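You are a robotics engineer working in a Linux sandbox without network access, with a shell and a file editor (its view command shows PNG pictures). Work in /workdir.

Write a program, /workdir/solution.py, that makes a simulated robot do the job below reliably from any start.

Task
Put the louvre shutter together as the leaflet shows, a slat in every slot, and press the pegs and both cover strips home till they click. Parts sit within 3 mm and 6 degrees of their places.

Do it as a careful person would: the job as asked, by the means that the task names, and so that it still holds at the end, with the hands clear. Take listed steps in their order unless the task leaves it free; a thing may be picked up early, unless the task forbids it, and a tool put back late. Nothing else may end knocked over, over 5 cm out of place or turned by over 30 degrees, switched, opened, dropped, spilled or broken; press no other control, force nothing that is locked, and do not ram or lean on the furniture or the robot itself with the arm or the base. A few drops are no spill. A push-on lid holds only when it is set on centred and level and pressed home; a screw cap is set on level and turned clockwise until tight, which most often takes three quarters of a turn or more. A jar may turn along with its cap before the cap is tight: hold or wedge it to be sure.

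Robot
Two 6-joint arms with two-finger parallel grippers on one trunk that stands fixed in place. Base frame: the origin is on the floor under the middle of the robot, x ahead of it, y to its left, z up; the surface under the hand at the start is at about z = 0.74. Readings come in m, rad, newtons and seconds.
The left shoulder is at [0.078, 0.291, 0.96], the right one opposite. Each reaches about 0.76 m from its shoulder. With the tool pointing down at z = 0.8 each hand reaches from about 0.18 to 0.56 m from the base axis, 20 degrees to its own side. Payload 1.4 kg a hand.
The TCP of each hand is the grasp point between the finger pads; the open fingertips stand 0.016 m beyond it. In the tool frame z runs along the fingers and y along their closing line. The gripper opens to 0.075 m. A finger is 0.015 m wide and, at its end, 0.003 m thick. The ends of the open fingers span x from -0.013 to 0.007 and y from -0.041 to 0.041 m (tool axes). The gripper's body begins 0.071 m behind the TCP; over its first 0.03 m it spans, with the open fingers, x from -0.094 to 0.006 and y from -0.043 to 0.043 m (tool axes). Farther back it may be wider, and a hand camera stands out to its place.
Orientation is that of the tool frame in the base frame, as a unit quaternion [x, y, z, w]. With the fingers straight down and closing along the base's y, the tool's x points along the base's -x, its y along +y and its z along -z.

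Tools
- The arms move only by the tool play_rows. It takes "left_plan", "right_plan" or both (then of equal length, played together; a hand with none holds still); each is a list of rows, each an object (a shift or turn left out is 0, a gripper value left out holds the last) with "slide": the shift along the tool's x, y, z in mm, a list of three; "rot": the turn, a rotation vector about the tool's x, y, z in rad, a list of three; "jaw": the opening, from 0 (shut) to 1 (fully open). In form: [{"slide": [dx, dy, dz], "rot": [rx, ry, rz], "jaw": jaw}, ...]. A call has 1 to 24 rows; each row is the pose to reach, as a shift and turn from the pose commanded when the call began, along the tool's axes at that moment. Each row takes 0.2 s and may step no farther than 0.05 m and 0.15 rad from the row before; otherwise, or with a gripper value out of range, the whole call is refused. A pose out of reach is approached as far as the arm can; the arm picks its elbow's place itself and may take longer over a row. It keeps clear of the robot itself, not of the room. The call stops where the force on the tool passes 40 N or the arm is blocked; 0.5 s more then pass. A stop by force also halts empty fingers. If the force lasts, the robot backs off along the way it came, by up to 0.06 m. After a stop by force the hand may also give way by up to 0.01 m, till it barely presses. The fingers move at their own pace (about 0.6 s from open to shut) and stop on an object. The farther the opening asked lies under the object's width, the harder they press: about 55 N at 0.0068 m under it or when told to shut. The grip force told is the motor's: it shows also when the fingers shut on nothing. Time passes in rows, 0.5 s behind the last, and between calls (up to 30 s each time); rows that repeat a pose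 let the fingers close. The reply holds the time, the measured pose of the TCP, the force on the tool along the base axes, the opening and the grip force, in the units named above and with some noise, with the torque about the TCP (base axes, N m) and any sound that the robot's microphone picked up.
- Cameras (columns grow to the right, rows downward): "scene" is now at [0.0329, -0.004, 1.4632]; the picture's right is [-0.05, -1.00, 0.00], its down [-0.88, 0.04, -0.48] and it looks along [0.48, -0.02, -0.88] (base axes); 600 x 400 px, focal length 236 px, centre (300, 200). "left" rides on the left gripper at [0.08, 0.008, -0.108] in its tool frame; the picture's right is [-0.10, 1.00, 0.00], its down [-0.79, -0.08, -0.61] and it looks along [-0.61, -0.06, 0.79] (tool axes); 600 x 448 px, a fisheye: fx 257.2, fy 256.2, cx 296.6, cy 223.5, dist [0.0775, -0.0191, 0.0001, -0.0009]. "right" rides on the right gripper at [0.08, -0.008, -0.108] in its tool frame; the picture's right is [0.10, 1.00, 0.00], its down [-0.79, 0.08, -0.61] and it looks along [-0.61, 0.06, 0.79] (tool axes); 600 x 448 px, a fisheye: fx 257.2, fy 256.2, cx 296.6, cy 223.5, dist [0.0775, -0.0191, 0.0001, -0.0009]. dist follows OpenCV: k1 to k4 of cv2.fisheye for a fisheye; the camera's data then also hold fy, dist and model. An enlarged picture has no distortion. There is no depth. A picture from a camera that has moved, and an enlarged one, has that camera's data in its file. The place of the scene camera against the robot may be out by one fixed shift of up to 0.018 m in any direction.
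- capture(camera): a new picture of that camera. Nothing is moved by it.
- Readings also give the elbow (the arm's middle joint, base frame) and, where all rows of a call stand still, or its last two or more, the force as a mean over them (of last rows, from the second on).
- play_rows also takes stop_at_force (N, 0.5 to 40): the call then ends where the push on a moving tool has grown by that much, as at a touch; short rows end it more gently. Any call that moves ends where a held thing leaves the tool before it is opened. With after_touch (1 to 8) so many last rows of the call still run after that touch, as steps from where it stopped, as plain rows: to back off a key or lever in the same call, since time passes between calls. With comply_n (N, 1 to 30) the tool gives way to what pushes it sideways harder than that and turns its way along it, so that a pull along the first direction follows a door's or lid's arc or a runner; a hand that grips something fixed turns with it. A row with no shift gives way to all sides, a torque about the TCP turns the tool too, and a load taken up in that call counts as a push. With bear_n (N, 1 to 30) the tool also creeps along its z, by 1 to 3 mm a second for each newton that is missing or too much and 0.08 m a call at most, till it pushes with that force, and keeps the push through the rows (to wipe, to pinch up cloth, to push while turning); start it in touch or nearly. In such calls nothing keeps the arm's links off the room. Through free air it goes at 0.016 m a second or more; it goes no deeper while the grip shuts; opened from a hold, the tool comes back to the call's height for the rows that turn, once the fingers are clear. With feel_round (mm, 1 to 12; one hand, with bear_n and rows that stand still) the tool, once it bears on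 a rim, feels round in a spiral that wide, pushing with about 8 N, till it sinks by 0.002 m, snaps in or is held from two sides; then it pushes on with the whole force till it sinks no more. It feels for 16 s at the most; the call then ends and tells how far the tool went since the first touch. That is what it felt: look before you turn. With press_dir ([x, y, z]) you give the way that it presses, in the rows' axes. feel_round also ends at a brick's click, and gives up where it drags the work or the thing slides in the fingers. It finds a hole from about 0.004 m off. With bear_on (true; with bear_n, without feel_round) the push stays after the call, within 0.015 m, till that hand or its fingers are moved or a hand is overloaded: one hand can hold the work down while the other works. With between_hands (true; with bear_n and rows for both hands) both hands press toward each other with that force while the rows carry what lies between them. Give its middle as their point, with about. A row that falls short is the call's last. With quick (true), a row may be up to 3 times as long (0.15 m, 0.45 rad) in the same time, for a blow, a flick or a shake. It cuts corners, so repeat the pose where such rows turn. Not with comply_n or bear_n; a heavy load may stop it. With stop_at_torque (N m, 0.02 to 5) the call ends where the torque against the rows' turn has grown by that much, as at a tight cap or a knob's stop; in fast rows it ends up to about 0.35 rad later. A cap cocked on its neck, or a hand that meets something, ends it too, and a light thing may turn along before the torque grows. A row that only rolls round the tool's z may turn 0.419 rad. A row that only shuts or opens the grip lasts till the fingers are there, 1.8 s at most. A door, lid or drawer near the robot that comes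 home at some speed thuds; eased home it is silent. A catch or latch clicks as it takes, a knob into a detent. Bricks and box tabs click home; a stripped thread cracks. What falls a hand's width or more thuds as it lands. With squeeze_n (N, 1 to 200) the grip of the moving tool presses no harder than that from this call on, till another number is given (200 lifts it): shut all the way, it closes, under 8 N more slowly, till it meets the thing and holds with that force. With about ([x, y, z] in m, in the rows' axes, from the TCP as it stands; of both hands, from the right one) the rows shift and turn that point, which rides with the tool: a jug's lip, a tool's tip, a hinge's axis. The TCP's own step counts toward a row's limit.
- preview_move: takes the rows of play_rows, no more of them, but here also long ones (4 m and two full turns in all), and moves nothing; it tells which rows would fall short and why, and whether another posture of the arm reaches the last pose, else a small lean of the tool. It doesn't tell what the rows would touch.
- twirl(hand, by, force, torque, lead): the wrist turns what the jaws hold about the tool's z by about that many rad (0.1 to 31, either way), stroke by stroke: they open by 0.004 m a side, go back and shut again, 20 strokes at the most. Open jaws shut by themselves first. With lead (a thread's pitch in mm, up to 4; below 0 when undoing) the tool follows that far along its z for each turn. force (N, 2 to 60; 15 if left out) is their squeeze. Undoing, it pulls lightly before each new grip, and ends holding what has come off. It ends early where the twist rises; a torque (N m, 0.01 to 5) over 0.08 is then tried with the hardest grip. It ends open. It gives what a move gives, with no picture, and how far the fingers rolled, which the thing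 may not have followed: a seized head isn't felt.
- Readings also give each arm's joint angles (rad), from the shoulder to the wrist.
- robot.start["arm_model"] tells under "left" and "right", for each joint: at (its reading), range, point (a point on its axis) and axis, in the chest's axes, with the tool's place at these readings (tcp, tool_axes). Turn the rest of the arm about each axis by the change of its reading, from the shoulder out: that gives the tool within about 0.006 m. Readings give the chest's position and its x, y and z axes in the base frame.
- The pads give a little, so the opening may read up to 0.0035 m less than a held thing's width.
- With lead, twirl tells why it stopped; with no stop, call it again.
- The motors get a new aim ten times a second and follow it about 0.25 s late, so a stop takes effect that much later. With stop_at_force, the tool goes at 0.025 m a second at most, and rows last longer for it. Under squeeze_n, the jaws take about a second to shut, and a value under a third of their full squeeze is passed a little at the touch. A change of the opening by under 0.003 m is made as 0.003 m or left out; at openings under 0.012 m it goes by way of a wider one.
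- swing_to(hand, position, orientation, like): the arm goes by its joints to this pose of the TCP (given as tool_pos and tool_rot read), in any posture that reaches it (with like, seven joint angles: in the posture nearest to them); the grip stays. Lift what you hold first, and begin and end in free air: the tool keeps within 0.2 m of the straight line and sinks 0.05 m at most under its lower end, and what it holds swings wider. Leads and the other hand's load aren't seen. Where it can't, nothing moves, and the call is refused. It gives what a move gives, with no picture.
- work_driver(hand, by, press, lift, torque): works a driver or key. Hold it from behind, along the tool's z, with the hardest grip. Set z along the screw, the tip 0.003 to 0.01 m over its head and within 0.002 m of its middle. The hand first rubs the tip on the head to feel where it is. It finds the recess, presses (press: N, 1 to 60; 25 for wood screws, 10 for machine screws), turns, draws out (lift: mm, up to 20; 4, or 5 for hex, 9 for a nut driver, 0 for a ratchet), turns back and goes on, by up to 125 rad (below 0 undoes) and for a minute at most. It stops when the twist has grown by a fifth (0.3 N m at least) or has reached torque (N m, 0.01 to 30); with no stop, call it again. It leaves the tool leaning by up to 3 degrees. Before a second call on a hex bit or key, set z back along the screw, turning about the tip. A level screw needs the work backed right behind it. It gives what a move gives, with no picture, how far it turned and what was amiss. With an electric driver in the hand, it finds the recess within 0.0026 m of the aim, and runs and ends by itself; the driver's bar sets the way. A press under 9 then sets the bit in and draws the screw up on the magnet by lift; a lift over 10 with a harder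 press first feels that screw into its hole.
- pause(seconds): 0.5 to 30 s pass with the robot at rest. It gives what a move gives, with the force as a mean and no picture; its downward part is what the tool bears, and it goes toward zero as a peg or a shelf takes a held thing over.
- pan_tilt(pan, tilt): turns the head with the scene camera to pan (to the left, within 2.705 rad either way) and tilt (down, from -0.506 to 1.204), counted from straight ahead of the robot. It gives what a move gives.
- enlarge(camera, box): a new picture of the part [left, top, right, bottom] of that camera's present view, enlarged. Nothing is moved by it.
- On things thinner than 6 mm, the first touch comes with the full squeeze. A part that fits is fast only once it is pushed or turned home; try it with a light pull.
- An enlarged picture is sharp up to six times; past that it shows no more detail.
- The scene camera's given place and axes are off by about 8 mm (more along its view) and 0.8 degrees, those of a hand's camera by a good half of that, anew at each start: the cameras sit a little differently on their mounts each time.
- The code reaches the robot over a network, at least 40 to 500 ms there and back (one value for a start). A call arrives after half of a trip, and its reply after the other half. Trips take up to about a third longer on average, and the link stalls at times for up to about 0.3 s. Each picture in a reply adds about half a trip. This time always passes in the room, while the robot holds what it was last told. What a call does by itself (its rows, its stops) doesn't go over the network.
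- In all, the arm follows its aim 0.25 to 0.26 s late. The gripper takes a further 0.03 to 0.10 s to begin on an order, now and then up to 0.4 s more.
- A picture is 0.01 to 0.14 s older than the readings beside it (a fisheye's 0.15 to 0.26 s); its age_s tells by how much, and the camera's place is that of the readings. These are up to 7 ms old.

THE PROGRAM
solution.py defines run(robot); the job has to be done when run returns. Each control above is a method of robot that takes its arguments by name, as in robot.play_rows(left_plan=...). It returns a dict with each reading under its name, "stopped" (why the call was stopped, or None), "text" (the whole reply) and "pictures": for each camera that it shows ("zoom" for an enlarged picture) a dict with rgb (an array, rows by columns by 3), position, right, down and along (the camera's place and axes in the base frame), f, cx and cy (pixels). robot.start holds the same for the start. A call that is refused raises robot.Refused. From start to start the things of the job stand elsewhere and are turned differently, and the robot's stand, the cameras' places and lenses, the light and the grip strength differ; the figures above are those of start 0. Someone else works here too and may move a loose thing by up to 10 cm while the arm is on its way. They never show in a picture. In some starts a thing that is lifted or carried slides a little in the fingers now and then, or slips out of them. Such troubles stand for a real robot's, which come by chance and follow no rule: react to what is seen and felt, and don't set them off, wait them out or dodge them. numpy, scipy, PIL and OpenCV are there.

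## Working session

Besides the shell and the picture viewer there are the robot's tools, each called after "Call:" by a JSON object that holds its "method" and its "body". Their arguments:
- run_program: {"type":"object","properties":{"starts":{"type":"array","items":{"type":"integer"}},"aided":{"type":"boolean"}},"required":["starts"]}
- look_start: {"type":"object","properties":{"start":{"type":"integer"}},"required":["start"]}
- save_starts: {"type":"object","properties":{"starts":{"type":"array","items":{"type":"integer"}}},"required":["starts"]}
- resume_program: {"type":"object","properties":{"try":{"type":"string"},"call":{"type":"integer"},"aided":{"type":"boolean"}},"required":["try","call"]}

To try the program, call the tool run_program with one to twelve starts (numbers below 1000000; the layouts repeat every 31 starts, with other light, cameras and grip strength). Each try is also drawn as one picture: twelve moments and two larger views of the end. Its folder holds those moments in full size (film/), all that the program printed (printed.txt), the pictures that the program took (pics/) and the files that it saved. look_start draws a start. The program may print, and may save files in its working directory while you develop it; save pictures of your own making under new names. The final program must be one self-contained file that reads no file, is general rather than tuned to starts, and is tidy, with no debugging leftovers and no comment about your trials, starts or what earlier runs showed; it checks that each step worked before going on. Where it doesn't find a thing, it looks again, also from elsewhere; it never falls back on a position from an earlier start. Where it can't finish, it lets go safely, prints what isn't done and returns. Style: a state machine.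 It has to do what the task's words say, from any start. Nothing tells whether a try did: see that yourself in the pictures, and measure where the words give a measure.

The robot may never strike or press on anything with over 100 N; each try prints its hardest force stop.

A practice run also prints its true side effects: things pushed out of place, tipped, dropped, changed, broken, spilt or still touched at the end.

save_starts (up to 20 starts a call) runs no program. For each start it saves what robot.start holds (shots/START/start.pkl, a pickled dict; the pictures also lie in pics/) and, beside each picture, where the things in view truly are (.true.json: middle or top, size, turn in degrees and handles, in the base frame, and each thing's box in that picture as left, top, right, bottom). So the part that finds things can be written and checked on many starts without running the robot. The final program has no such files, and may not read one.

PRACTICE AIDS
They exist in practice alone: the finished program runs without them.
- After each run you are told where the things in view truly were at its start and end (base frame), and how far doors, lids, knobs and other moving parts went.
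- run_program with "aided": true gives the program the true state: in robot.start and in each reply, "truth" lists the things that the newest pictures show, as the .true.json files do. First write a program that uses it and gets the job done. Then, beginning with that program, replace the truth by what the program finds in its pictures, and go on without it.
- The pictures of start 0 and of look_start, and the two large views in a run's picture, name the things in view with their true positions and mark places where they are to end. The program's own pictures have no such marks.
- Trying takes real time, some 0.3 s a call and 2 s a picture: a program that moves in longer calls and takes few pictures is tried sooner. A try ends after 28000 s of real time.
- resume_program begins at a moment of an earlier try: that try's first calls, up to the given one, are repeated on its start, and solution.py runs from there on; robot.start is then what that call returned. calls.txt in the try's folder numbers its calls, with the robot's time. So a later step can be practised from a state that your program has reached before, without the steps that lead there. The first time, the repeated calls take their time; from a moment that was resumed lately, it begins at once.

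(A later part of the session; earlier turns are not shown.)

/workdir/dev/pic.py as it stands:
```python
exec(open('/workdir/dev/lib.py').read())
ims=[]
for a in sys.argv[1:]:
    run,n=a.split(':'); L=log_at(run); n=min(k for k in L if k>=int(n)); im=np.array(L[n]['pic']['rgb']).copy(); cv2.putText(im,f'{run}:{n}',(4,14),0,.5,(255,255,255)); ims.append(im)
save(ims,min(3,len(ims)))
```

```bash
cd /workdir; grep -n "seat 17" runs/039_start53/out.txt | head -3; awk '/seat 17/{f=1} f' runs/039_start53/out.txt | cut -c1-170 | head -230
```

```text
429:=== 536 t=950.6 wall=2553 seat 17 right peg square 0.9 roll 0 taken [ 0.5  0.  28.5] lean [0. 0.]
442:=== 555 t=980.6 wall=2625 seat 17 right peg square 0.9 roll 0 taken [ 0.5  0.  28.5] lean [0. 0.]
452:=== 571 t=1007.4 wall=2688 seat 17 left strip insert 1.6 roll 0 taken [-63.    0.   14.8] lean [0.34 0.  ]
=== 536 t=950.6 wall=2553 seat 17 right peg square 0.9 roll 0 taken [ 0.5  0.  28.5] lean [0. 0.]
538 r look stile:0.94/139/0.3 stile:0.85/155/0.3 rail:0.00/0/0.0 rail:0.99/108/0.1 peg:0.99/51/0.4
540 r look peg:0.93/48/1.2
541 r at grasp [-0.   0.6 -0.1  0.2  0.3  3.8] F [1.5 1.5 1.4] w 20.0
543 r squaring 0.0 [-1.3  3.2 -0. ] [0.3 0.2 0.1] F [ 0.  -1.2  0.7] w 6.6
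544 r squaring 0.3 [-1.3  3.2 -0. ] [0.  1.2 0.1] F [ 0.9 -1.9  0.6] w 6.6
545 r squaring 0.6 [-1.3  3.2 -0. ] [0.  1.3 0.2] F [ 0.4 -0.9 -0.6] w 6.6
546 r squaring 0.9 [-1.3  3.2 -0. ] [0.1 1.3 0.2] F [ 0.1 -1.1  1.8] w 6.6
547 r squaring 1.2 [-1.3  3.2 -0. ] [-0.2  1.5  0.1] F [-1.5 -2.2  0.2] w 6.6
548 r squaring 1.5 [-1.3  3.2 -0. ] [-0.9  2.5  0.1] F [-1.2 -1.8 -0.5] w 6.6
549 r squaring 1.8 [-1.3  3.2 -0. ] [-1.8  5.1 -0. ] F [-0.2 -1.6  0.8] w 6.6
553 r look stile:0.67/108/6.1 stile:0.71/158/8.4 rail:0.00/0/0.0 rail:0.96/105/0.3
555 REVIEW stile:0.94/345/1.6 rail:0.96/115/0.6 rail:0.98/115/0.1 stile:0.94/315/0.3 peg:1.00/50/0.4 peg:0.99/48/0.2 peg:0.98/46/0.7 peg:0.98/48/0.6 slat:0.72/107/0.2 sla
=== 555 t=980.6 wall=2625 seat 17 right peg square 0.9 roll 0 taken [ 0.5  0.  28.5] lean [0. 0.]
557 r look stile:0.95/136/0.3 stile:0.83/150/0.4 rail:0.00/0/0.0 rail:0.96/108/0.2 peg:0.99/53/0.3
559 r look peg:0.94/50/0.2
560 r at grasp [-0.5 -0.1 -0.2 -1.   0.9  2.2] F [ 0.  -0.8  1.1] w 20.5
562 r squaring 0.0 [ 0.9 -2.2  0. ] [ 0.2 -0.6  0.5] F [-0.2  0.8 -1.5] w 6.6
563 r squaring 0.3 [ 0.9 -2.2  0. ] [ 0.3 -1.1  0.2] F [ 1.   2.1 -2. ] w 6.6
564 r squaring 0.6 [ 0.9 -2.2  0. ] [ 0.3 -1.5  0. ] F [ 0.2  0.9 -1.1] w 6.6
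565 r squaring 0.9 [ 0.9 -2.2  0. ] [ 0.8 -2.   0.2] F [ 0.9  1.  -1. ] w 6.6
569 r look stile:0.67/125/1.7 stile:0.88/134/1.7 rail:0.00/0/0.0 rail:0.98/103/0.1
571 REVIEW stile:0.95/344/0.5 rail:0.97/116/0.1 rail:0.96/115/0.1 stile:0.93/319/0.2 peg:0.97/50/0.2 peg:0.99/48/0.2 peg:0.99/46/0.6 peg:0.99/48/0.4 slat:0.73/108/0.3 sla
=== 571 t=1007.4 wall=2688 seat 17 left strip insert 1.6 roll 0 taken [-63.    0.   14.8] lean [0.34 0.  ]
573 l look strip:0.92/176/1.9 strip:0.86/102/1.5
575 l look strip:0.94/176/0.3
576 l at grasp [ 0.5 -0.2  0.6 -0.1 -0.8 -2.3] F [-1.3  0.4 -0.4] w 38.1
579 l look strip:0.93/163/0.4
581 l look held strip:0.88/164/0.3 stile:0.95/171/1.5 stile:0.84/240/0.5 rail:0.94/62/0.6 rail:0.97/50/0.2
583 l look strip:0.97/40/0.1 stile:0.96/107/0.7 stile:0.86/248/0.0 rail:0.91/20/0.2 rail:0.98/43/0.1
583 l ready [-0.1  2.8  0.1 -0.1  0.5  0. ] F [-0.8 -0.2 -0.1] w 24.9
585 l look strip:0.95/37/0.1 stile:0.97/102/0.2 stile:0.86/246/0.1 rail:0.92/23/0.1 rail:0.98/42/0.1
585 l ready [-0.8  0.3  0.3 -0.4  0.4  0.1] F [ 0.7  1.  -0.1] w 24.9
586 l slide 0.0 1 9.1 [-1.3 -1.   0.7  0.2 -0.   0.6] F [-0.6  1.7  1. ] w 24.9
587 l slide 0.9 1 2.3 [-0.1 -0.6  0.1  0.3 -0.   0.8] F [-1.2  1.3  0.4] w 24.9
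591 l look stile:0.97/149/0.8 stile:0.87/247/0.8 rail:0.96/19/0.1 rail:0.99/60/0.0 strip:0.93/19/0.7
   seated strip 2.3 [ 0.   0.   3.   0.1 -0.1 -0.7]
   inspect strip 3.0 0.7 0 0 0
=== 591 t=1039.2 wall=2772 seat 17 right strip tamp 0.3 roll 0 taken [ 0.5  0.  21. ] lean [0. 0.]
594 r look stile:0.98/56/0.3 stile:0.89/249/0.3 rail:0.95/45/0.4 wider0.44>0.99 rail:0.44/43/0.1 strip:0.95/17/0.5
597 r tamped 16 -0.1 [ 0.  -0.8  0.1  3.2  3.4  2. ] F [ 0.1  0.4 17.6] w 0.0
[598] SOUND snap
598 r tamped 21 -1.7 [ 0.7 -0.7  1.7  3.5  5.4  1. ] F [-0.8 -0.6 22.5] w 0.0
601 r look stile:0.98/55/0.6 stile:0.89/242/0.3 rail:0.91/39/0.4 rail:0.98/13/0.2 strip:0.99/14/0.5
   to go -0.5
=== 601 t=1059.8 wall=2824 seat 18 left strip insert 2.5 roll 0 taken [-64.6   0.   15.1] lean [0.48 0.  ]
604 l look strip:0.96/176/0.2
606 l look strip:0.92/176/0.2
607 l at grasp [-0.6 -0.6  0.  -2.1 -1.5  0.6] F [-0.7 -0.7 -0.1] w 37.8
610 l look strip:0.92/166/0.4
route [-0.028 -0.028 -0.018 -0.007 -0.072] 71 -0.005
613 l look held strip:0.85/117/0.4 stile:0.93/99/0.5 wider0.46>0.51 stile:0.46/88/1.0 rail:0.96/39/0.2 rail:0.97/55/0.3
615 l look strip:0.95/51/0.1 stile:0.96/71/0.3 wider0.21>0.73 stile:0.73/60/14.4 rail:0.84/31/3.1 rail:0.96/57/0.9
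615 l ready [-1.2 16.   1.1 -0.5  0.1  0.3] F [-0.1  0.1 -1.1] w 24.9
617 l look strip:0.97/45/0.0 wider0.19>0.54 stile:0.19/82/0.7 stile:0.78/66/0.4 rail:0.83/27/0.5 rail:0.98/68/0.3 wider0.63>0.64
617 l ready [ 0.   1.2  0.  -0.5  0.4  0.3] F [ 0.3 -0.7 -0.5] w 24.9
618 l slide 0.0 1 7.4 [-0.5 -0.6  0.9 -1.   0.   0.5] F [ 0.3 -0.1  2.2] w 24.9
619 l slide 0.5 1 7.2 [-0.5 -1.1  0.9  0.2 -0.   0.4] F [-0.2 -0.2  3. ] w 24.9
620 l slide 1.7 5 8.3 [-0.2 -1.5  1.3  0.3 -1.2  0.5] F [ 1.4 -1.4  0.3] w 24.9
621 l slide 2.9 5 7.8 [-0.2 -1.7  1.   0.4 -0.   0.7] F [ 1.2 -0.8  2.8] w 24.9
622 l slide 4.0 5 8.6 [ 0.3 -2.2  1.6  1.5 -4.7  2.7] F [ 2.1 -0.8  4.2] w 24.9
623 l look strip:0.95/38/0.3 wider0.54>0.58 stile:0.54/109/14.0 stile:0.84/58/4.1 rail:0.72/20/2.4 rail:0.98/70/0.5
   miss [ 1.3  0.7 -0. ] 7.7
626 l look held strip:0.93/96/0.6 wider0.12>0.80 stile:0.80/68/18.1 wider0.40>0.45 stile:0.40/93/0.9 rail:0.95/25/0.8 rail:0.97/62/0.6
628 l look strip:0.97/47/0.4 stile:0.96/80/0.8 wider0.47>0.78 stile:0.78/59/14.3 rail:0.82/29/2.9 rail:0.96/65/1.6
628 l ready [ 0.4 15.3  0.1 -0.3  0.8  0.2] F [-0.9  0.7 -0.3] w 24.9
630 l look strip:0.99/46/0.1 wider0.20>0.56 stile:0.20/84/0.2 stile:0.77/66/1.1 rail:0.83/26/0.2 rail:0.97/69/0.5 wider0.64>0.67
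630 l ready [ 0.1 -0.6 -0.1 -0.2  0.8  0.1] F [-0.5  1.  -0.4] w 24.9
631 l slide 0.0 1 7.2 [-0.6 -0.5  0.9 -0.8  0.  -1.4] F [-0.5  0.5  1.4] w 24.9
632 l slide 0.5 1 6.9 [-0.5 -0.9  1.1 -0.5  0.  -1. ] F [-0.9  0.7  2.4] w 24.9
633 l slide 1.7 5 6.6 [ 0.1 -1.5  0.4  0.   0.   0. ] F [ 0.5 -0.6  0.7] w 24.9
634 l slide 2.9 5 5.8 [-0.1 -1.5  0.2  1.  -0.   1.9] F [ 0.7 -1.1  3.6] w 24.9
635 l slide 3.0 1 5.7 [ 0.  -1.3  0.2  0.8 -0.   1.5] F [ 0.1 -1.   4.4] w 24.9
636 l slide 4.0 5 5.6 [-0.1 -1.8  0.1  1.6  0.   2.8] F [ 1.1 -0.1  4.7] w 24.9
637 l look strip:0.91/27/0.1 wider0.54>0.56 stile:0.54/109/13.9 stile:0.84/59/2.4 rail:0.71/23/2.2 rail:0.97/74/0.9
   miss [ 0.9  0.6 -0. ] 5.6
640 l look held strip:0.95/96/0.2 wider0.11>0.89 stile:0.89/63/17.0 wider0.38>0.47 stile:0.38/92/0.8 rail:0.95/27/0.4 rail:0.97/60/0.5
641 l look SCENE strip:0.98/23/0.7 stile:0.90/144/1.1 stile:0.00/0/0.0 rail:0.96/97/0.1 rail:0.92/21/0.4
643 l look strip:0.98/46/0.6 stile:0.97/68/0.7 wider0.46>0.72 stile:0.72/61/13.3 rail:0.84/31/2.9 rail:0.96/63/2.3
643 l ready [-0.2 14.4  0.4 -0.4  0.8  0.2] F [ 0.5  0.2 -0.5] w 24.9
645 l look strip:0.98/42/0.1 wider0.25>0.57 stile:0.25/82/0.5 stile:0.80/65/0.2 rail:0.80/24/0.7 rail:0.97/74/0.3 wider0.66>0.68
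645 l ready [ 0.6 -1.3 -0.4 -0.1  0.1  0. ] F [-1.9  0.3 -1.3] w 24.9
647 l look strip:0.97/49/0.0 wider0.16>0.62 stile:0.16/80/0.1 stile:0.78/65/0.6 rail:0.86/28/0.1 rail:0.98/64/0.1 wider0.64>0.64
647 l ready [-1.3  0.3  0.7 -0.6 -0.   0.3] F [0.2 0.2 0.4] w 24.9
649 l look strip:0.99/38/0.0 wider0.27>0.56 stile:0.27/86/0.9 stile:0.80/64/0.3 rail:0.82/26/0.1 rail:0.97/72/0.3 wider0.65>0.66
649 l ready [ 0.6  0.4 -0.3 -0.3 -0.4  0.2] F [-0.2  0.2 -1.3] w 24.9
650 l slide 0.0 1 8.3 [-0.9 -0.1  0.6  0.   0.   0. ] F [-0.1 -0.7  2.5] w 24.9
651 l slide 1.2 5 6.0 [ 1.  -1.6  0.2  0.   0.   0. ] F [ 0.9 -0.1  0.4] w 24.9
652 l slide 1.2 1 5.7 [ 0.6 -1.8  0.4  1.6 -0.   2.9] F [-2.8  0.6  2.2] w 24.9
653 l slide 2.4 5 5.7 [ 0.3 -2.5  0.8  2.6  0.7  4.9] F [ 1.8 -0.9  0.8] w 24.9
654 l slide 3.6 5 5.5 [ 0.1 -2.9  1.1  2.6  6.4  3.5] F [ 1.6 -1.2  2.7] w 24.9
655 l slide 4.0 5 5.5 [-0.  -3.3  1.2  5.9  7.   0.8] F [ 1.2 -0.9  3.5] w 24.9
656 l look strip:0.98/19/0.2 wider0.57>0.59 stile:0.57/107/12.7 stile:0.60/64/0.8 rail:0.72/14/0.6 rail:0.97/81/0.2
   miss [-13.9  -5.6   0.1] 4.7
659 l look held wider0.72>0.66 strip:0.72/125/0.2 stile:0.82/110/2.2 wider0.43>0.47 stile:0.43/93/0.7 rail:0.95/37/0.3 rail:0.96/85/0.5
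660 l look SCENE strip:0.97/39/1.3 stile:0.94/220/0.9 stile:0.00/0/0.0 rail:0.77/76/0.1 rail:0.00/0/0.0
662 l look strip:0.62/97/0.2 stile:0.91/116/0.6 wider0.25>0.71 stile:0.71/61/14.8 rail:0.84/29/3.5 rail:0.95/74/1.3
662 l ready [ 1.3 22.4 -0.9 -0.7 -2.6  0.4] F [-2.3  1.9 -1.2] w 24.9
664 l look strip:0.92/42/0.4 wider0.24>0.82 stile:0.82/50/15.1 wider0.50>0.67 stile:0.50/71/0.5 rail:0.93/19/0.5 rail:0.96/85/0.4
664 l ready [  0.7 -12.1  -0.4  -0.5  -1.5   0.3] F [-0.2  0.2 -0.2] w 24.9
666 l look strip:0.90/44/0.1 stile:0.93/94/0.7 wider0.46>0.71 stile:0.71/61/13.3 rail:0.84/31/3.0 rail:0.95/70/2.1
666 l ready [-0.5 17.8  0.3 -0.6 -0.5  0.3] F [-0.2  0.3  0.3] w 24.9
668 l look strip:0.93/45/0.1 wider0.30>0.54 stile:0.30/82/2.1 stile:0.78/66/0.5 rail:0.83/27/0.2 rail:0.97/78/0.5 wider0.65>0.66
668 l ready [-0.   1.7  0.  -0.6  0.   0.3] F [-1.1 -0.3 -1.3] w 24.9
669 l slide 0.0 1 6.2 [-1.5  0.2  1.1  0.4 -0.   2.4] F [1.1 0.3 1. ] w 24.9
670 l slide 0.4 1 5.9 [-0.6 -0.3  0.8 -3.3  0.   1.8] F [0.6 0.9 3.7] w 24.9
671 l slide 1.6 5 0.2 [ 2.3 -3.5 -0.9  1.1 -0.   2. ] F [ 0.6 -0.2  1. ] w 24.9
675 l look wider0.25>0.66 stile:0.25/136/5.7 stile:0.73/73/1.3 rail:0.87/28/0.5 rail:0.95/92/0.8 strip:0.94/12/0.9 wider0.58>0.64
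   seated strip 0.2 [-0.  -0.3  0.5  0.   0.8  9.3]
   inspect strip 0.5 9.3 0 0 0
=== 675 t=1182.1 wall=3207 seat 18 right strip tamp 0.6 roll 0 taken [-0.5  0.  21. ] lean [0. 0.]
679 r look wider0.00>0.93 stile:0.93/58/15.5 stile:0.83/128/1.7 rail:0.99/39/0.5 rail:0.96/22/0.3 strip:0.00/0/0.0
682 r tamped 16 -11.4 [ 0.   1.6 11.4 -7.3 -2.3 -6.6] F [-1.7 -1.4 14.8] w 0.0
683 r tamped 21 -12.5 [-0.   1.1 12.5 -3.3 -0.7 -0.6] F [-1.  -1.4 23. ] w 0.0
684 r tamped 25 -14.5 [  0.1   2.4  14.5 -10.5   0.2  -0.9] F [-0.2 -0.9 25.3] w 0.0
687 r look stile:0.97/57/1.1 stile:0.88/44/0.9 rail:0.94/36/0.6 rail:0.93/34/0.7 strip:0.00/0/0.0
   to go 0.0
Setback: the strip does not go home
FALLEN strip False [(0.12, 'strip rack', [480.0, 290.0, 761.0], [0.0, -0.0, 1.0]), (0.07, 'strip rack', [478.0, 347.0, 761.0], [0.0, -0.0, 1.0]), (0.0, 'stile', [525.0, -
689 SURVEY 15 s; missing ['strip'] wider0.76>0.77 stile:0.97/269/1.9 stile:0.57/318/0.8 rail:0.92/113/0.0 rail:0.96/115/0.1 peg holder:0.93/188/4.4 row: row:
696 SEARCH [ 524.1 -138.   766. ]
FALLEN strip True [(0.54, 0, [496.0, -117.0, 776.0], [-0.0, 0.6, 0.8]), (0.18, 0, [496.0, -117.0, 776.0], [-0.0, -0.0, 1.0]), (0.15, 0, [374.0, -244.0, 802.0], [0.0, 0.1,
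   missing ['strip'] astray []
698 SEARCH [ 474.1 -138.   766. ]
FALLEN strip True [(0.67, 0, [499.0, -130.0, 781.0], [0.0, 0.6, 0.8]), (0.59, 0, [502.0, -137.0, 797.0], [0.0, -0.0, 1.0]), (0.57, 0, [500.0, -137.0, 797.0], [0.0, 0.6, 0
   missing [] astray [('strip', array([ 499.7, -129.8,  775.3]), array([0.01, 0.58, 0.82]))]
MARGIN -8.0 False
Setback: no hand can bring a strip to its place
FALLEN strip False [(0.13, 'strip rack', [481.0, 290.0, 761.0], [0.0, -0.0, 1.0]), (0.07, 'strip rack', [478.0, 347.0, 761.0], [0.0, -0.0, 1.0]), (0.0, 'stile', [526.0, -
701 SURVEY 16 s; missing ['strip'] wider0.85>0.86 stile:0.96/270/0.4 stile:0.71/254/0.4 rail:0.88/113/0.1 rail:0.96/115/0.2 peg holder:0.95/188/0.3 row: row:
708 SEARCH [ 524.1 -138.   766. ]
FALLEN strip True [(0.71, 0, [494.0, -118.0, 776.0], [0.0, -0.6, 0.8]), (0.16, 0, [369.0, -242.0, 795.0], [0.0, 0.7, 0.7]), (0.14, 0, [380.0, -236.0, 811.0], [-0.0, -0.1,
   missing ['strip'] astray [('strip', array([ 524.1, -138. ,  776.8]), array([0., 0., 1.]))]
710 SEARCH [ 474.1 -138.   766. ]
FALLEN strip True [(0.64, 0, [501.0, -130.0, 775.0], [0.0, 0.0, 1.0]), (0.6, 0, [501.0, -137.0, 797.0], [0.0, -0.0, 1.0]), (0.57, 0, [500.0, -137.0, 797.0], [0.0, 0.6, 0.
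   missing [] astray [('strip', array([ 501.2, -130. ,  776.3]), array([0.01, 0.01, 1.  ]))]
=== 712 t=1312.3 wall=3552 seat 18 right strip insert 1.6 roll 0 taken [59.5 -0.  13.5] lean [0. 0.]
714 r look strip:0.97/26/0.6
716 r look strip:0.98/22/0.1
717 r at grasp [-1.4 -3.1  2.1 11.3 -3.9  0.2] F [-0.7  0.1  2.1] w 37.8
720 r look strip:0.76/12/1.1
723 r look held strip:0.96/11/0.2 stile:0.97/74/0.8 stile:0.63/61/0.2 rail:0.96/75/0.3 rail:0.00/0/0.0
725 r look strip:0.00/0/0.0 stile:0.94/58/1.2 wider0.49>0.61 stile:0.49/38/0.3 rail:0.96/70/0.5 rail:0.00/0/0.0
725 r ready [ 0.3 -0.5 -0.   0.4 -0.1 -0. ] F [ 0.6  0.  -0.1] w 25.1
726 r slide 0.0 1 8.4 [-0.2 -1.   0.3  0.   0.   0. ] F [-0.1 -0.9  3.2] w 25.1
727 r slide 0.9 1 8.4 [-0.3 -1.1  0.3  0.   0.   0. ] F [1.2 0.4 2.9] w 25.1
728 r slide 2.1 5 8.4 [-0.   0.1  0.4 -0.  -0.  -0.2] F [-2.6 -0.2  1.9] w 25.1
729 r slide 3.3 5 8.2 [-0.6  0.2  0.1  0.   0.   0. ] F [-0.7 -0.5  3. ] w 25.1
730 r slide 4.0 5 8.1 [-0.6  0.1  0.2  6.6 -0.1 -0.2] F [-1.7  0.8  3.6] w 25.1
731 r look strip:0.00/0/0.0 stile:0.97/45/1.3 wider0.57>0.70 stile:0.57/32/0.7 rail:0.95/64/0.2 rail:0.00/0/0.0
   miss [-0.7  2.6 -0. ] 8.1
734 r look held strip:0.88/12/0.9 stile:0.98/72/0.6 stile:0.64/63/0.2 rail:0.97/75/0.2 rail:0.98/8/0.2
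736 r look strip:0.00/0/0.0 stile:0.95/63/0.6 wider0.56>0.55 stile:0.56/39/0.3 rail:0.95/73/0.3 rail:0.00/0/0.0
736 r ready [ 1.5  0.4 -0.  -0.2 -0.   0. ] F [0.  0.3 0.6] w 25.1
738 r look strip:0.00/0/0.0 stile:0.91/63/1.3 wider0.53>0.58 stile:0.53/40/0.2 rail:0.96/73/0.4 rail:0.00/0/0.0
738 r ready [ 1.2  0.5 -0.   0.4  0.4 -0. ] F [-1.  -0.8  0.3] w 25.1
739 r slide 0.0 1 8.2 [ 0.  -0.6  0.9  4.3  3.1 -0.1] F [1.1 0.2 3.7] w 25.1
740 r slide 0.9 1 7.7 [-0.6 -0.3  0.9  2.7  1.7 -0.2] F [-2.9 -0.6  3.3] w 25.1
741 r slide 2.1 5 7.8 [-0.2  0.1  0.8  0.7 -0.  -2.6] F [-3.4 -1.1  1.8] w 25.1
742 r slide 3.3 5 8.1 [-0.3  0.1  0.9  3.2  0.6 -0. ] F [-1.2 -0.4  2.8] w 25.1
743 r slide 4.0 5 7.9 [-0.   0.2  0.8  6.  -0.1 -1.8] F [-2.8 -0.2  3.4] w 25.1
744 r look strip:0.00/0/0.0 stile:0.97/54/0.5 wider0.53>0.71 stile:0.71/30/9.6 rail:0.94/60/3.5 rail:0.00/0/0.0
   miss [ 9.3  5.5 -0. ] 8.0
747 r look held strip:0.83/24/1.2 stile:0.85/81/9.5 stile:0.82/140/0.0 rail:0.98/74/0.2 rail:0.00/0/0.0
748 r look SCENE strip:0.98/36/14.1 stile:0.88/159/2.0 stile:0.00/0/0.0 rail:0.93/53/0.0 rail:0.95/24/0.3
750 r look strip:0.00/0/0.0 stile:0.96/57/0.5 wider0.54>0.65 stile:0.54/46/0.2 rail:0.95/43/0.2 rail:0.00/0/0.0
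750 r ready [-0.5  4.  -0.  -0.7 -2.9  0. ] F [0.  1.1 0.1] w 25.1
752 r look strip:0.00/0/0.0 stile:0.98/54/0.1 wider0.53>0.58 stile:0.53/44/0.1 rail:0.97/42/0.1 rail:0.00/0/0.0
752 r ready [ 0.3  2.5 -0.  -0.4 -1.7  0. ] F [-0.1  0.4 -0.2] w 25.1
754 r look strip:0.00/0/0.0 stile:0.97/53/0.2 wider0.53>0.59 stile:0.53/44/0.2 rail:0.98/42/0.1 rail:0.00/0/0.0
754 r ready [ 0.6  0.8 -0.  -0.  -1.1  0. ] F [ 0.3  1.  -0.2] w 25.1
755 r slide 0.0 1 8.7 [1.6 0.9 0.2 0.  0.  3. ] F [0.8 0.1 3.7] w 25.1
756 r slide 1.0 1 8.1 [0.8 0.8 0.1 0.  0.  0. ] F [-0.2  0.8  4.6] w 25.1
757 r slide 2.2 5 8.4 [ 0.8  1.   0.3  2.2 -0.   0.8] F [-1.7  0.2  2.8] w 25.1
758 r slide 3.4 5 7.8 [ 0.3  1.1  0.3 -0.   0.   0.5] F [-1.2 -0.5  3.4] w 25.1
759 r slide 4.0 5 8.0 [0.1 0.7 0.2 0.  0.  0. ] F [ 0.8 -0.5  4. ] w 25.1
760 r look strip:0.00/0/0.0 stile:0.98/54/1.9 wider0.57>0.58 stile:0.57/43/0.3 rail:0.90/42/0.2 rail:0.00/0/0.0
   miss [-1.5 -0.5  0. ] 8.0
763 r look held wider0.00>0.00 strip:0.00/0/0.0 stile:0.98/69/0.5 stile:0.68/71/0.2 rail:0.97/77/0.1 rail:0.96/9/0.3
764 r look SCENE strip:0.96/45/1.3 stile:0.92/200/1.5 stile:0.00/0/0.0 rail:0.93/49/0.1 rail:0.94/12/0.0
766 r look strip:0.00/0/0.0 stile:0.97/52/1.6 wider0.56>0.59 stile:0.56/46/0.3 rail:0.97/73/0.1 rail:0.00/0/0.0
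766 r ready [-2.3  0.3 -0.  -0.2 -0.1  0. ] F [-0.1  0.2 -0.5] w 25.1
768 r look strip:0.00/0/0.0 stile:0.97/52/0.1 wider0.55>0.66 stile:0.55/48/0.1 rail:0.98/42/0.0 rail:0.00/0/0.0
768 r ready [-0.2 -0.4  0.  -0.1 -0.1  0. ] F [-0.3 -0.2  0.8] w 25.1
769 r slide 0.0 1 9.9 [-0.6  0.1  0.3  2.4 -0.  -0.9] F [-0.5  0.   2.4] w 25.1
770 r slide 1.2 5 10.2 [ 0.1  0.5  0.7  0.  -0.  -1.9] F [-1.6 -1.1  0.1] w 25.1
771 r slide 2.4 5 10.3 [-0.2  0.4  0.8  0.   0.   0. ] F [-1.9  0.2  2.2] w 25.1
772 r slide 3.6 5 10.1 [-0.1  0.5  0.9 -0.  -0.5 -1.4] F [-2.2  0.   3.5] w 25.1
773 r slide 4.0 5 9.8 [-0.   0.4  0.8  0.9 -0.   0. ] F [-0.1  0.1  3.2] w 25.1
774 r look strip:0.00/0/0.0 stile:0.97/51/0.5 wider0.58>0.63 stile:0.58/45/0.5 rail:0.92/42/0.1 rail:0.00/0/0.0
   miss [ 0.1  0.1 -0. ] 9.4
777 r look held wider0.00>0.00 strip:0.00/0/0.0 stile:0.97/63/1.4 stile:0.64/61/0.3 rail:0.95/78/0.1 rail:0.00/0/0.0
778 r look SCENE strip:0.98/46/1.0 stile:0.91/204/1.5 stile:0.00/0/0.0 rail:0.93/56/0.1 rail:0.00/0/0.0
780 r look strip:0.00/0/0.0 stile:0.97/54/0.7 wider0.54>0.57 stile:0.54/43/0.2 rail:0.97/73/0.1 rail:0.00/0/0.0
780 r ready [-2.9 -0.5 -0.  -0.4 -0.2  0. ] F [-0.4  0.  -0.4] w 25.1
782 r look strip:0.00/0/0.0 stile:0.94/54/1.6 wider0.50>0.58 stile:0.50/43/0.3 rail:0.96/73/0.3 rail:0.00/0/0.0
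782 r ready [-2.3  1.1 -0.  -0.5  0.4 -0. ] F [ 1.1  0.2 -0.9] w 25.1
784 r look strip:0.00/0/0.0 stile:0.99/52/0.1 wider0.56>0.61 stile:0.56/47/0.1 rail:0.98/73/0.1 rail:0.00/0/0.0
784 r ready [ 0.3 -1.7  0.  -0.2  0.   0. ] F [ 0.2 -0.8  0.2] w 25.1
786 r look strip:0.00/0/0.0 stile:0.97/53/0.3 wider0.57>0.64 stile:0.57/47/0.2 rail:0.97/73/0.1 rail:0.00/0/0.0
786 r ready [ 1.  -0.3  0.   0.4  0.   0. ] F [ 0.3 -0.2  0. ] w 25.1
787 r slide 0.0 1 10.6 [ 1.3  1.1  0.5 -0.   0.   1.9] F [ 0.5 -1.6  2.4] w 25.1
788 r slide 1.2 5 8.7 [ 1.5  2.3  0.6 -0.  -0.   2. ] F [-1.5 -0.9  0.8] w 25.1
789 r slide 1.2 1 8.5 [ 1.7  1.8  0.9 -0.1  0.   3.1] F [-1.6 -1.1  2.3] w 25.1
790 r slide 2.4 5 8.3 [1.6 1.7 1.  0.  3.9 1.4] F [-1.8 -1.3  1.5] w 25.1
791 r slide 3.6 5 8.3 [1.2 1.5 1.  0.  2.9 0.8] F [-1.6 -2.   3.8] w 25.1
792 r slide 4.0 5 8.3 [ 1.4  1.4  1.  -0.2  6.2  2.5] F [-2.2 -0.7  3.7] w 25.1
793 r look strip:0.00/0/0.0 stile:0.97/53/1.9 wider0.57>0.58 stile:0.57/48/0.4 rail:0.96/72/0.1 rail:0.00/0/0.0
   miss [-1.  -0.7  0. ] 8.3
796 r look held wider0.00>0.00 strip:0.00/0/0.0 stile:0.98/64/0.3 stile:0.66/63/0.2 rail:0.96/76/0.1 rail:0.00/0/0.0
797 r look SCENE strip:0.99/45/1.1 stile:0.91/199/1.1 stile:0.00/0/0.0 rail:0.86/35/0.2 rail:0.97/8/0.2
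799 r look strip:0.00/0/0.0 stile:0.97/51/1.3 wider0.59>0.61 stile:0.59/52/0.3 rail:0.97/73/0.2 rail:0.00/0/0.0
799 r ready [-2.8 -1.2 -0.1  0.1  0.2  0. ] F [ 0.1  0.  -0.3] w 25.1
801 r look strip:0.00/0/0.0 stile:0.97/52/0.4 stile:0.63/53/0.2 rail:0.98/72/0.1 rail:0.00/0/0.0
801 r ready [-1.5  0.4 -0.  -0.2  0.7  0. ] F [-1.5 -0.8  0. ] w 25.1
803 r look strip:0.00/0/0.0 stile:0.97/51/0.6 stile:0.63/53/0.2 rail:0.98/63/0.0 rail:0.00/0/0.0
803 r ready [-0.8 -1.  -0.  -0.6  0.4 -0. ] F [-2.3 -1.3 -0.2] w 25.1
805 r look strip:0.00/0/0.0 stile:0.96/51/0.6 stile:0.65/53/0.3 rail:0.97/42/0.0 rail:0.00/0/0.0
805 r ready [-0.4  0.1 -0.  -0.3  0.6  0. ] F [2.4 1.1 0.4] w 25.1
806 r slide 0.0 1 8.6 [-0.3  0.4  0.   0.   0.   0. ] F [1.  0.7 3.6] w 25.1
807 r slide 1.2 5 8.8 [-0.1  0.4  0.1 -0.  -0.   0.8] F [-2.   0.4  1.5] w 25.1
808 r slide 2.4 5 8.6 [-0.3  0.3  0.1 -0.1 -0.   2.5] F [-1.9 -0.7  1.8] w 25.1
809 r slide 3.6 5 8.7 [-0.1  0.5  0.2  0.   0.   0. ] F [-2.   0.4  1.9] w 25.1
810 r slide 4.0 5 8.5 [-0.1  0.5  0.2  0.   0.   0. ] F [-3.  -0.3  2.8] w 25.1
811 r look strip:0.00/0/0.0 stile:0.97/51/1.3 stile:0.64/50/0.2 rail:0.98/42/0.1 rail:0.00/0/0.0
   miss [ 0.8  0.4 -0. ] 8.2
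814 r look held wider0.00>0.00 strip:0.00/0/0.0 stile:0.97/62/0.3 stile:0.66/61/0.1 rail:0.99/76/0.1 rail:0.00/0/0.0
815 r look SCENE strip:0.97/46/1.6 stile:0.92/207/1.1 stile:0.00/0/0.0 rail:0.81/51/0.2 rail:0.00/0/0.0
817 r look strip:0.00/0/0.0 stile:0.98/56/0.6 stile:0.61/48/0.3 rail:0.96/73/0.0 rail:0.00/0/0.0
817 r ready [-2.   0.4 -0.1 -0.4  0.4 -0. ] F [0.3 0.1 0.2] w 25.1
```

```bash
cd /workdir; cat dev/ov.py; python3 dev/pic.py 039_start53:583 039_start53:613 039_start53:615 039_start53:623 039_start53:641 039_start53:675
```

```text
"""ov.py run:n0:n[:name] ... -> crops round the fitted bodies, /tmp/a.png"""
import sys; sys.path.insert(0,'/workdir/dev')
from replay import *
import numpy as np,cv2
tiles=[]
for arg in sys.argv[1:]:
    run,n0,n1,*name=arg.split(':'); n0,n1=int(n0),int(n1); got=[]
    def patch(G,j):
        C=G['Cell']; old=C.see
        def see(self,view,body,least=None):
            if G['NCALL'][0]==n1:
                fit=self.fit(view,body)
                if len(fit.edges):
                    px,nn,J=fit.project(fit.offset); w,s=fit.measure(px,nn,3); got.append((view,body.name,px,(s>0)&(abs(w)<1),fit.score))
            return old(self,view,body,least)
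        C.see=see
    replay(run,n0,n1,patch)
    sel=[g for g in got if not name or g[1]==name[0]][:1 if name else 99]; P=np.vstack([g[2] for g in sel]); c=(P.min(0)+P.max(0))/2; r=max(np.ptp(P,axis=0).max()/2+25,45); sc=300/r
    M=np.array([[sc,0,300-sc*c[0]],[0,sc,300-sc*c[1]]]); im=cv2.warpAffine(np.uint8(got[0][0].rgb),M,(600,600),flags=cv2.INTER_CUBIC)
    for g in got:
        for u,ok in zip(g[2],g[3]): cv2.circle(im,tuple(np.round(M@np.r_[u,1]).astype(int).tolist()),1,(0,255,0) if ok else (255,0,0),-1)
    cv2.putText(im,arg+' '+' '.join(f'{g[4]:.2f}' for g in sel),(4,14),0,.5,(255,255,255)); tiles.append(im)
while len(tiles)%min(3,len(tiles)): tiles.append(tiles[0]*0)
k=min(3,len(tiles)); cv2.imwrite('/tmp/a.png',np.vstack([np.hstack(tiles[i:i+k]) for i in range(0,len(tiles),k)])[...,::-1])
```

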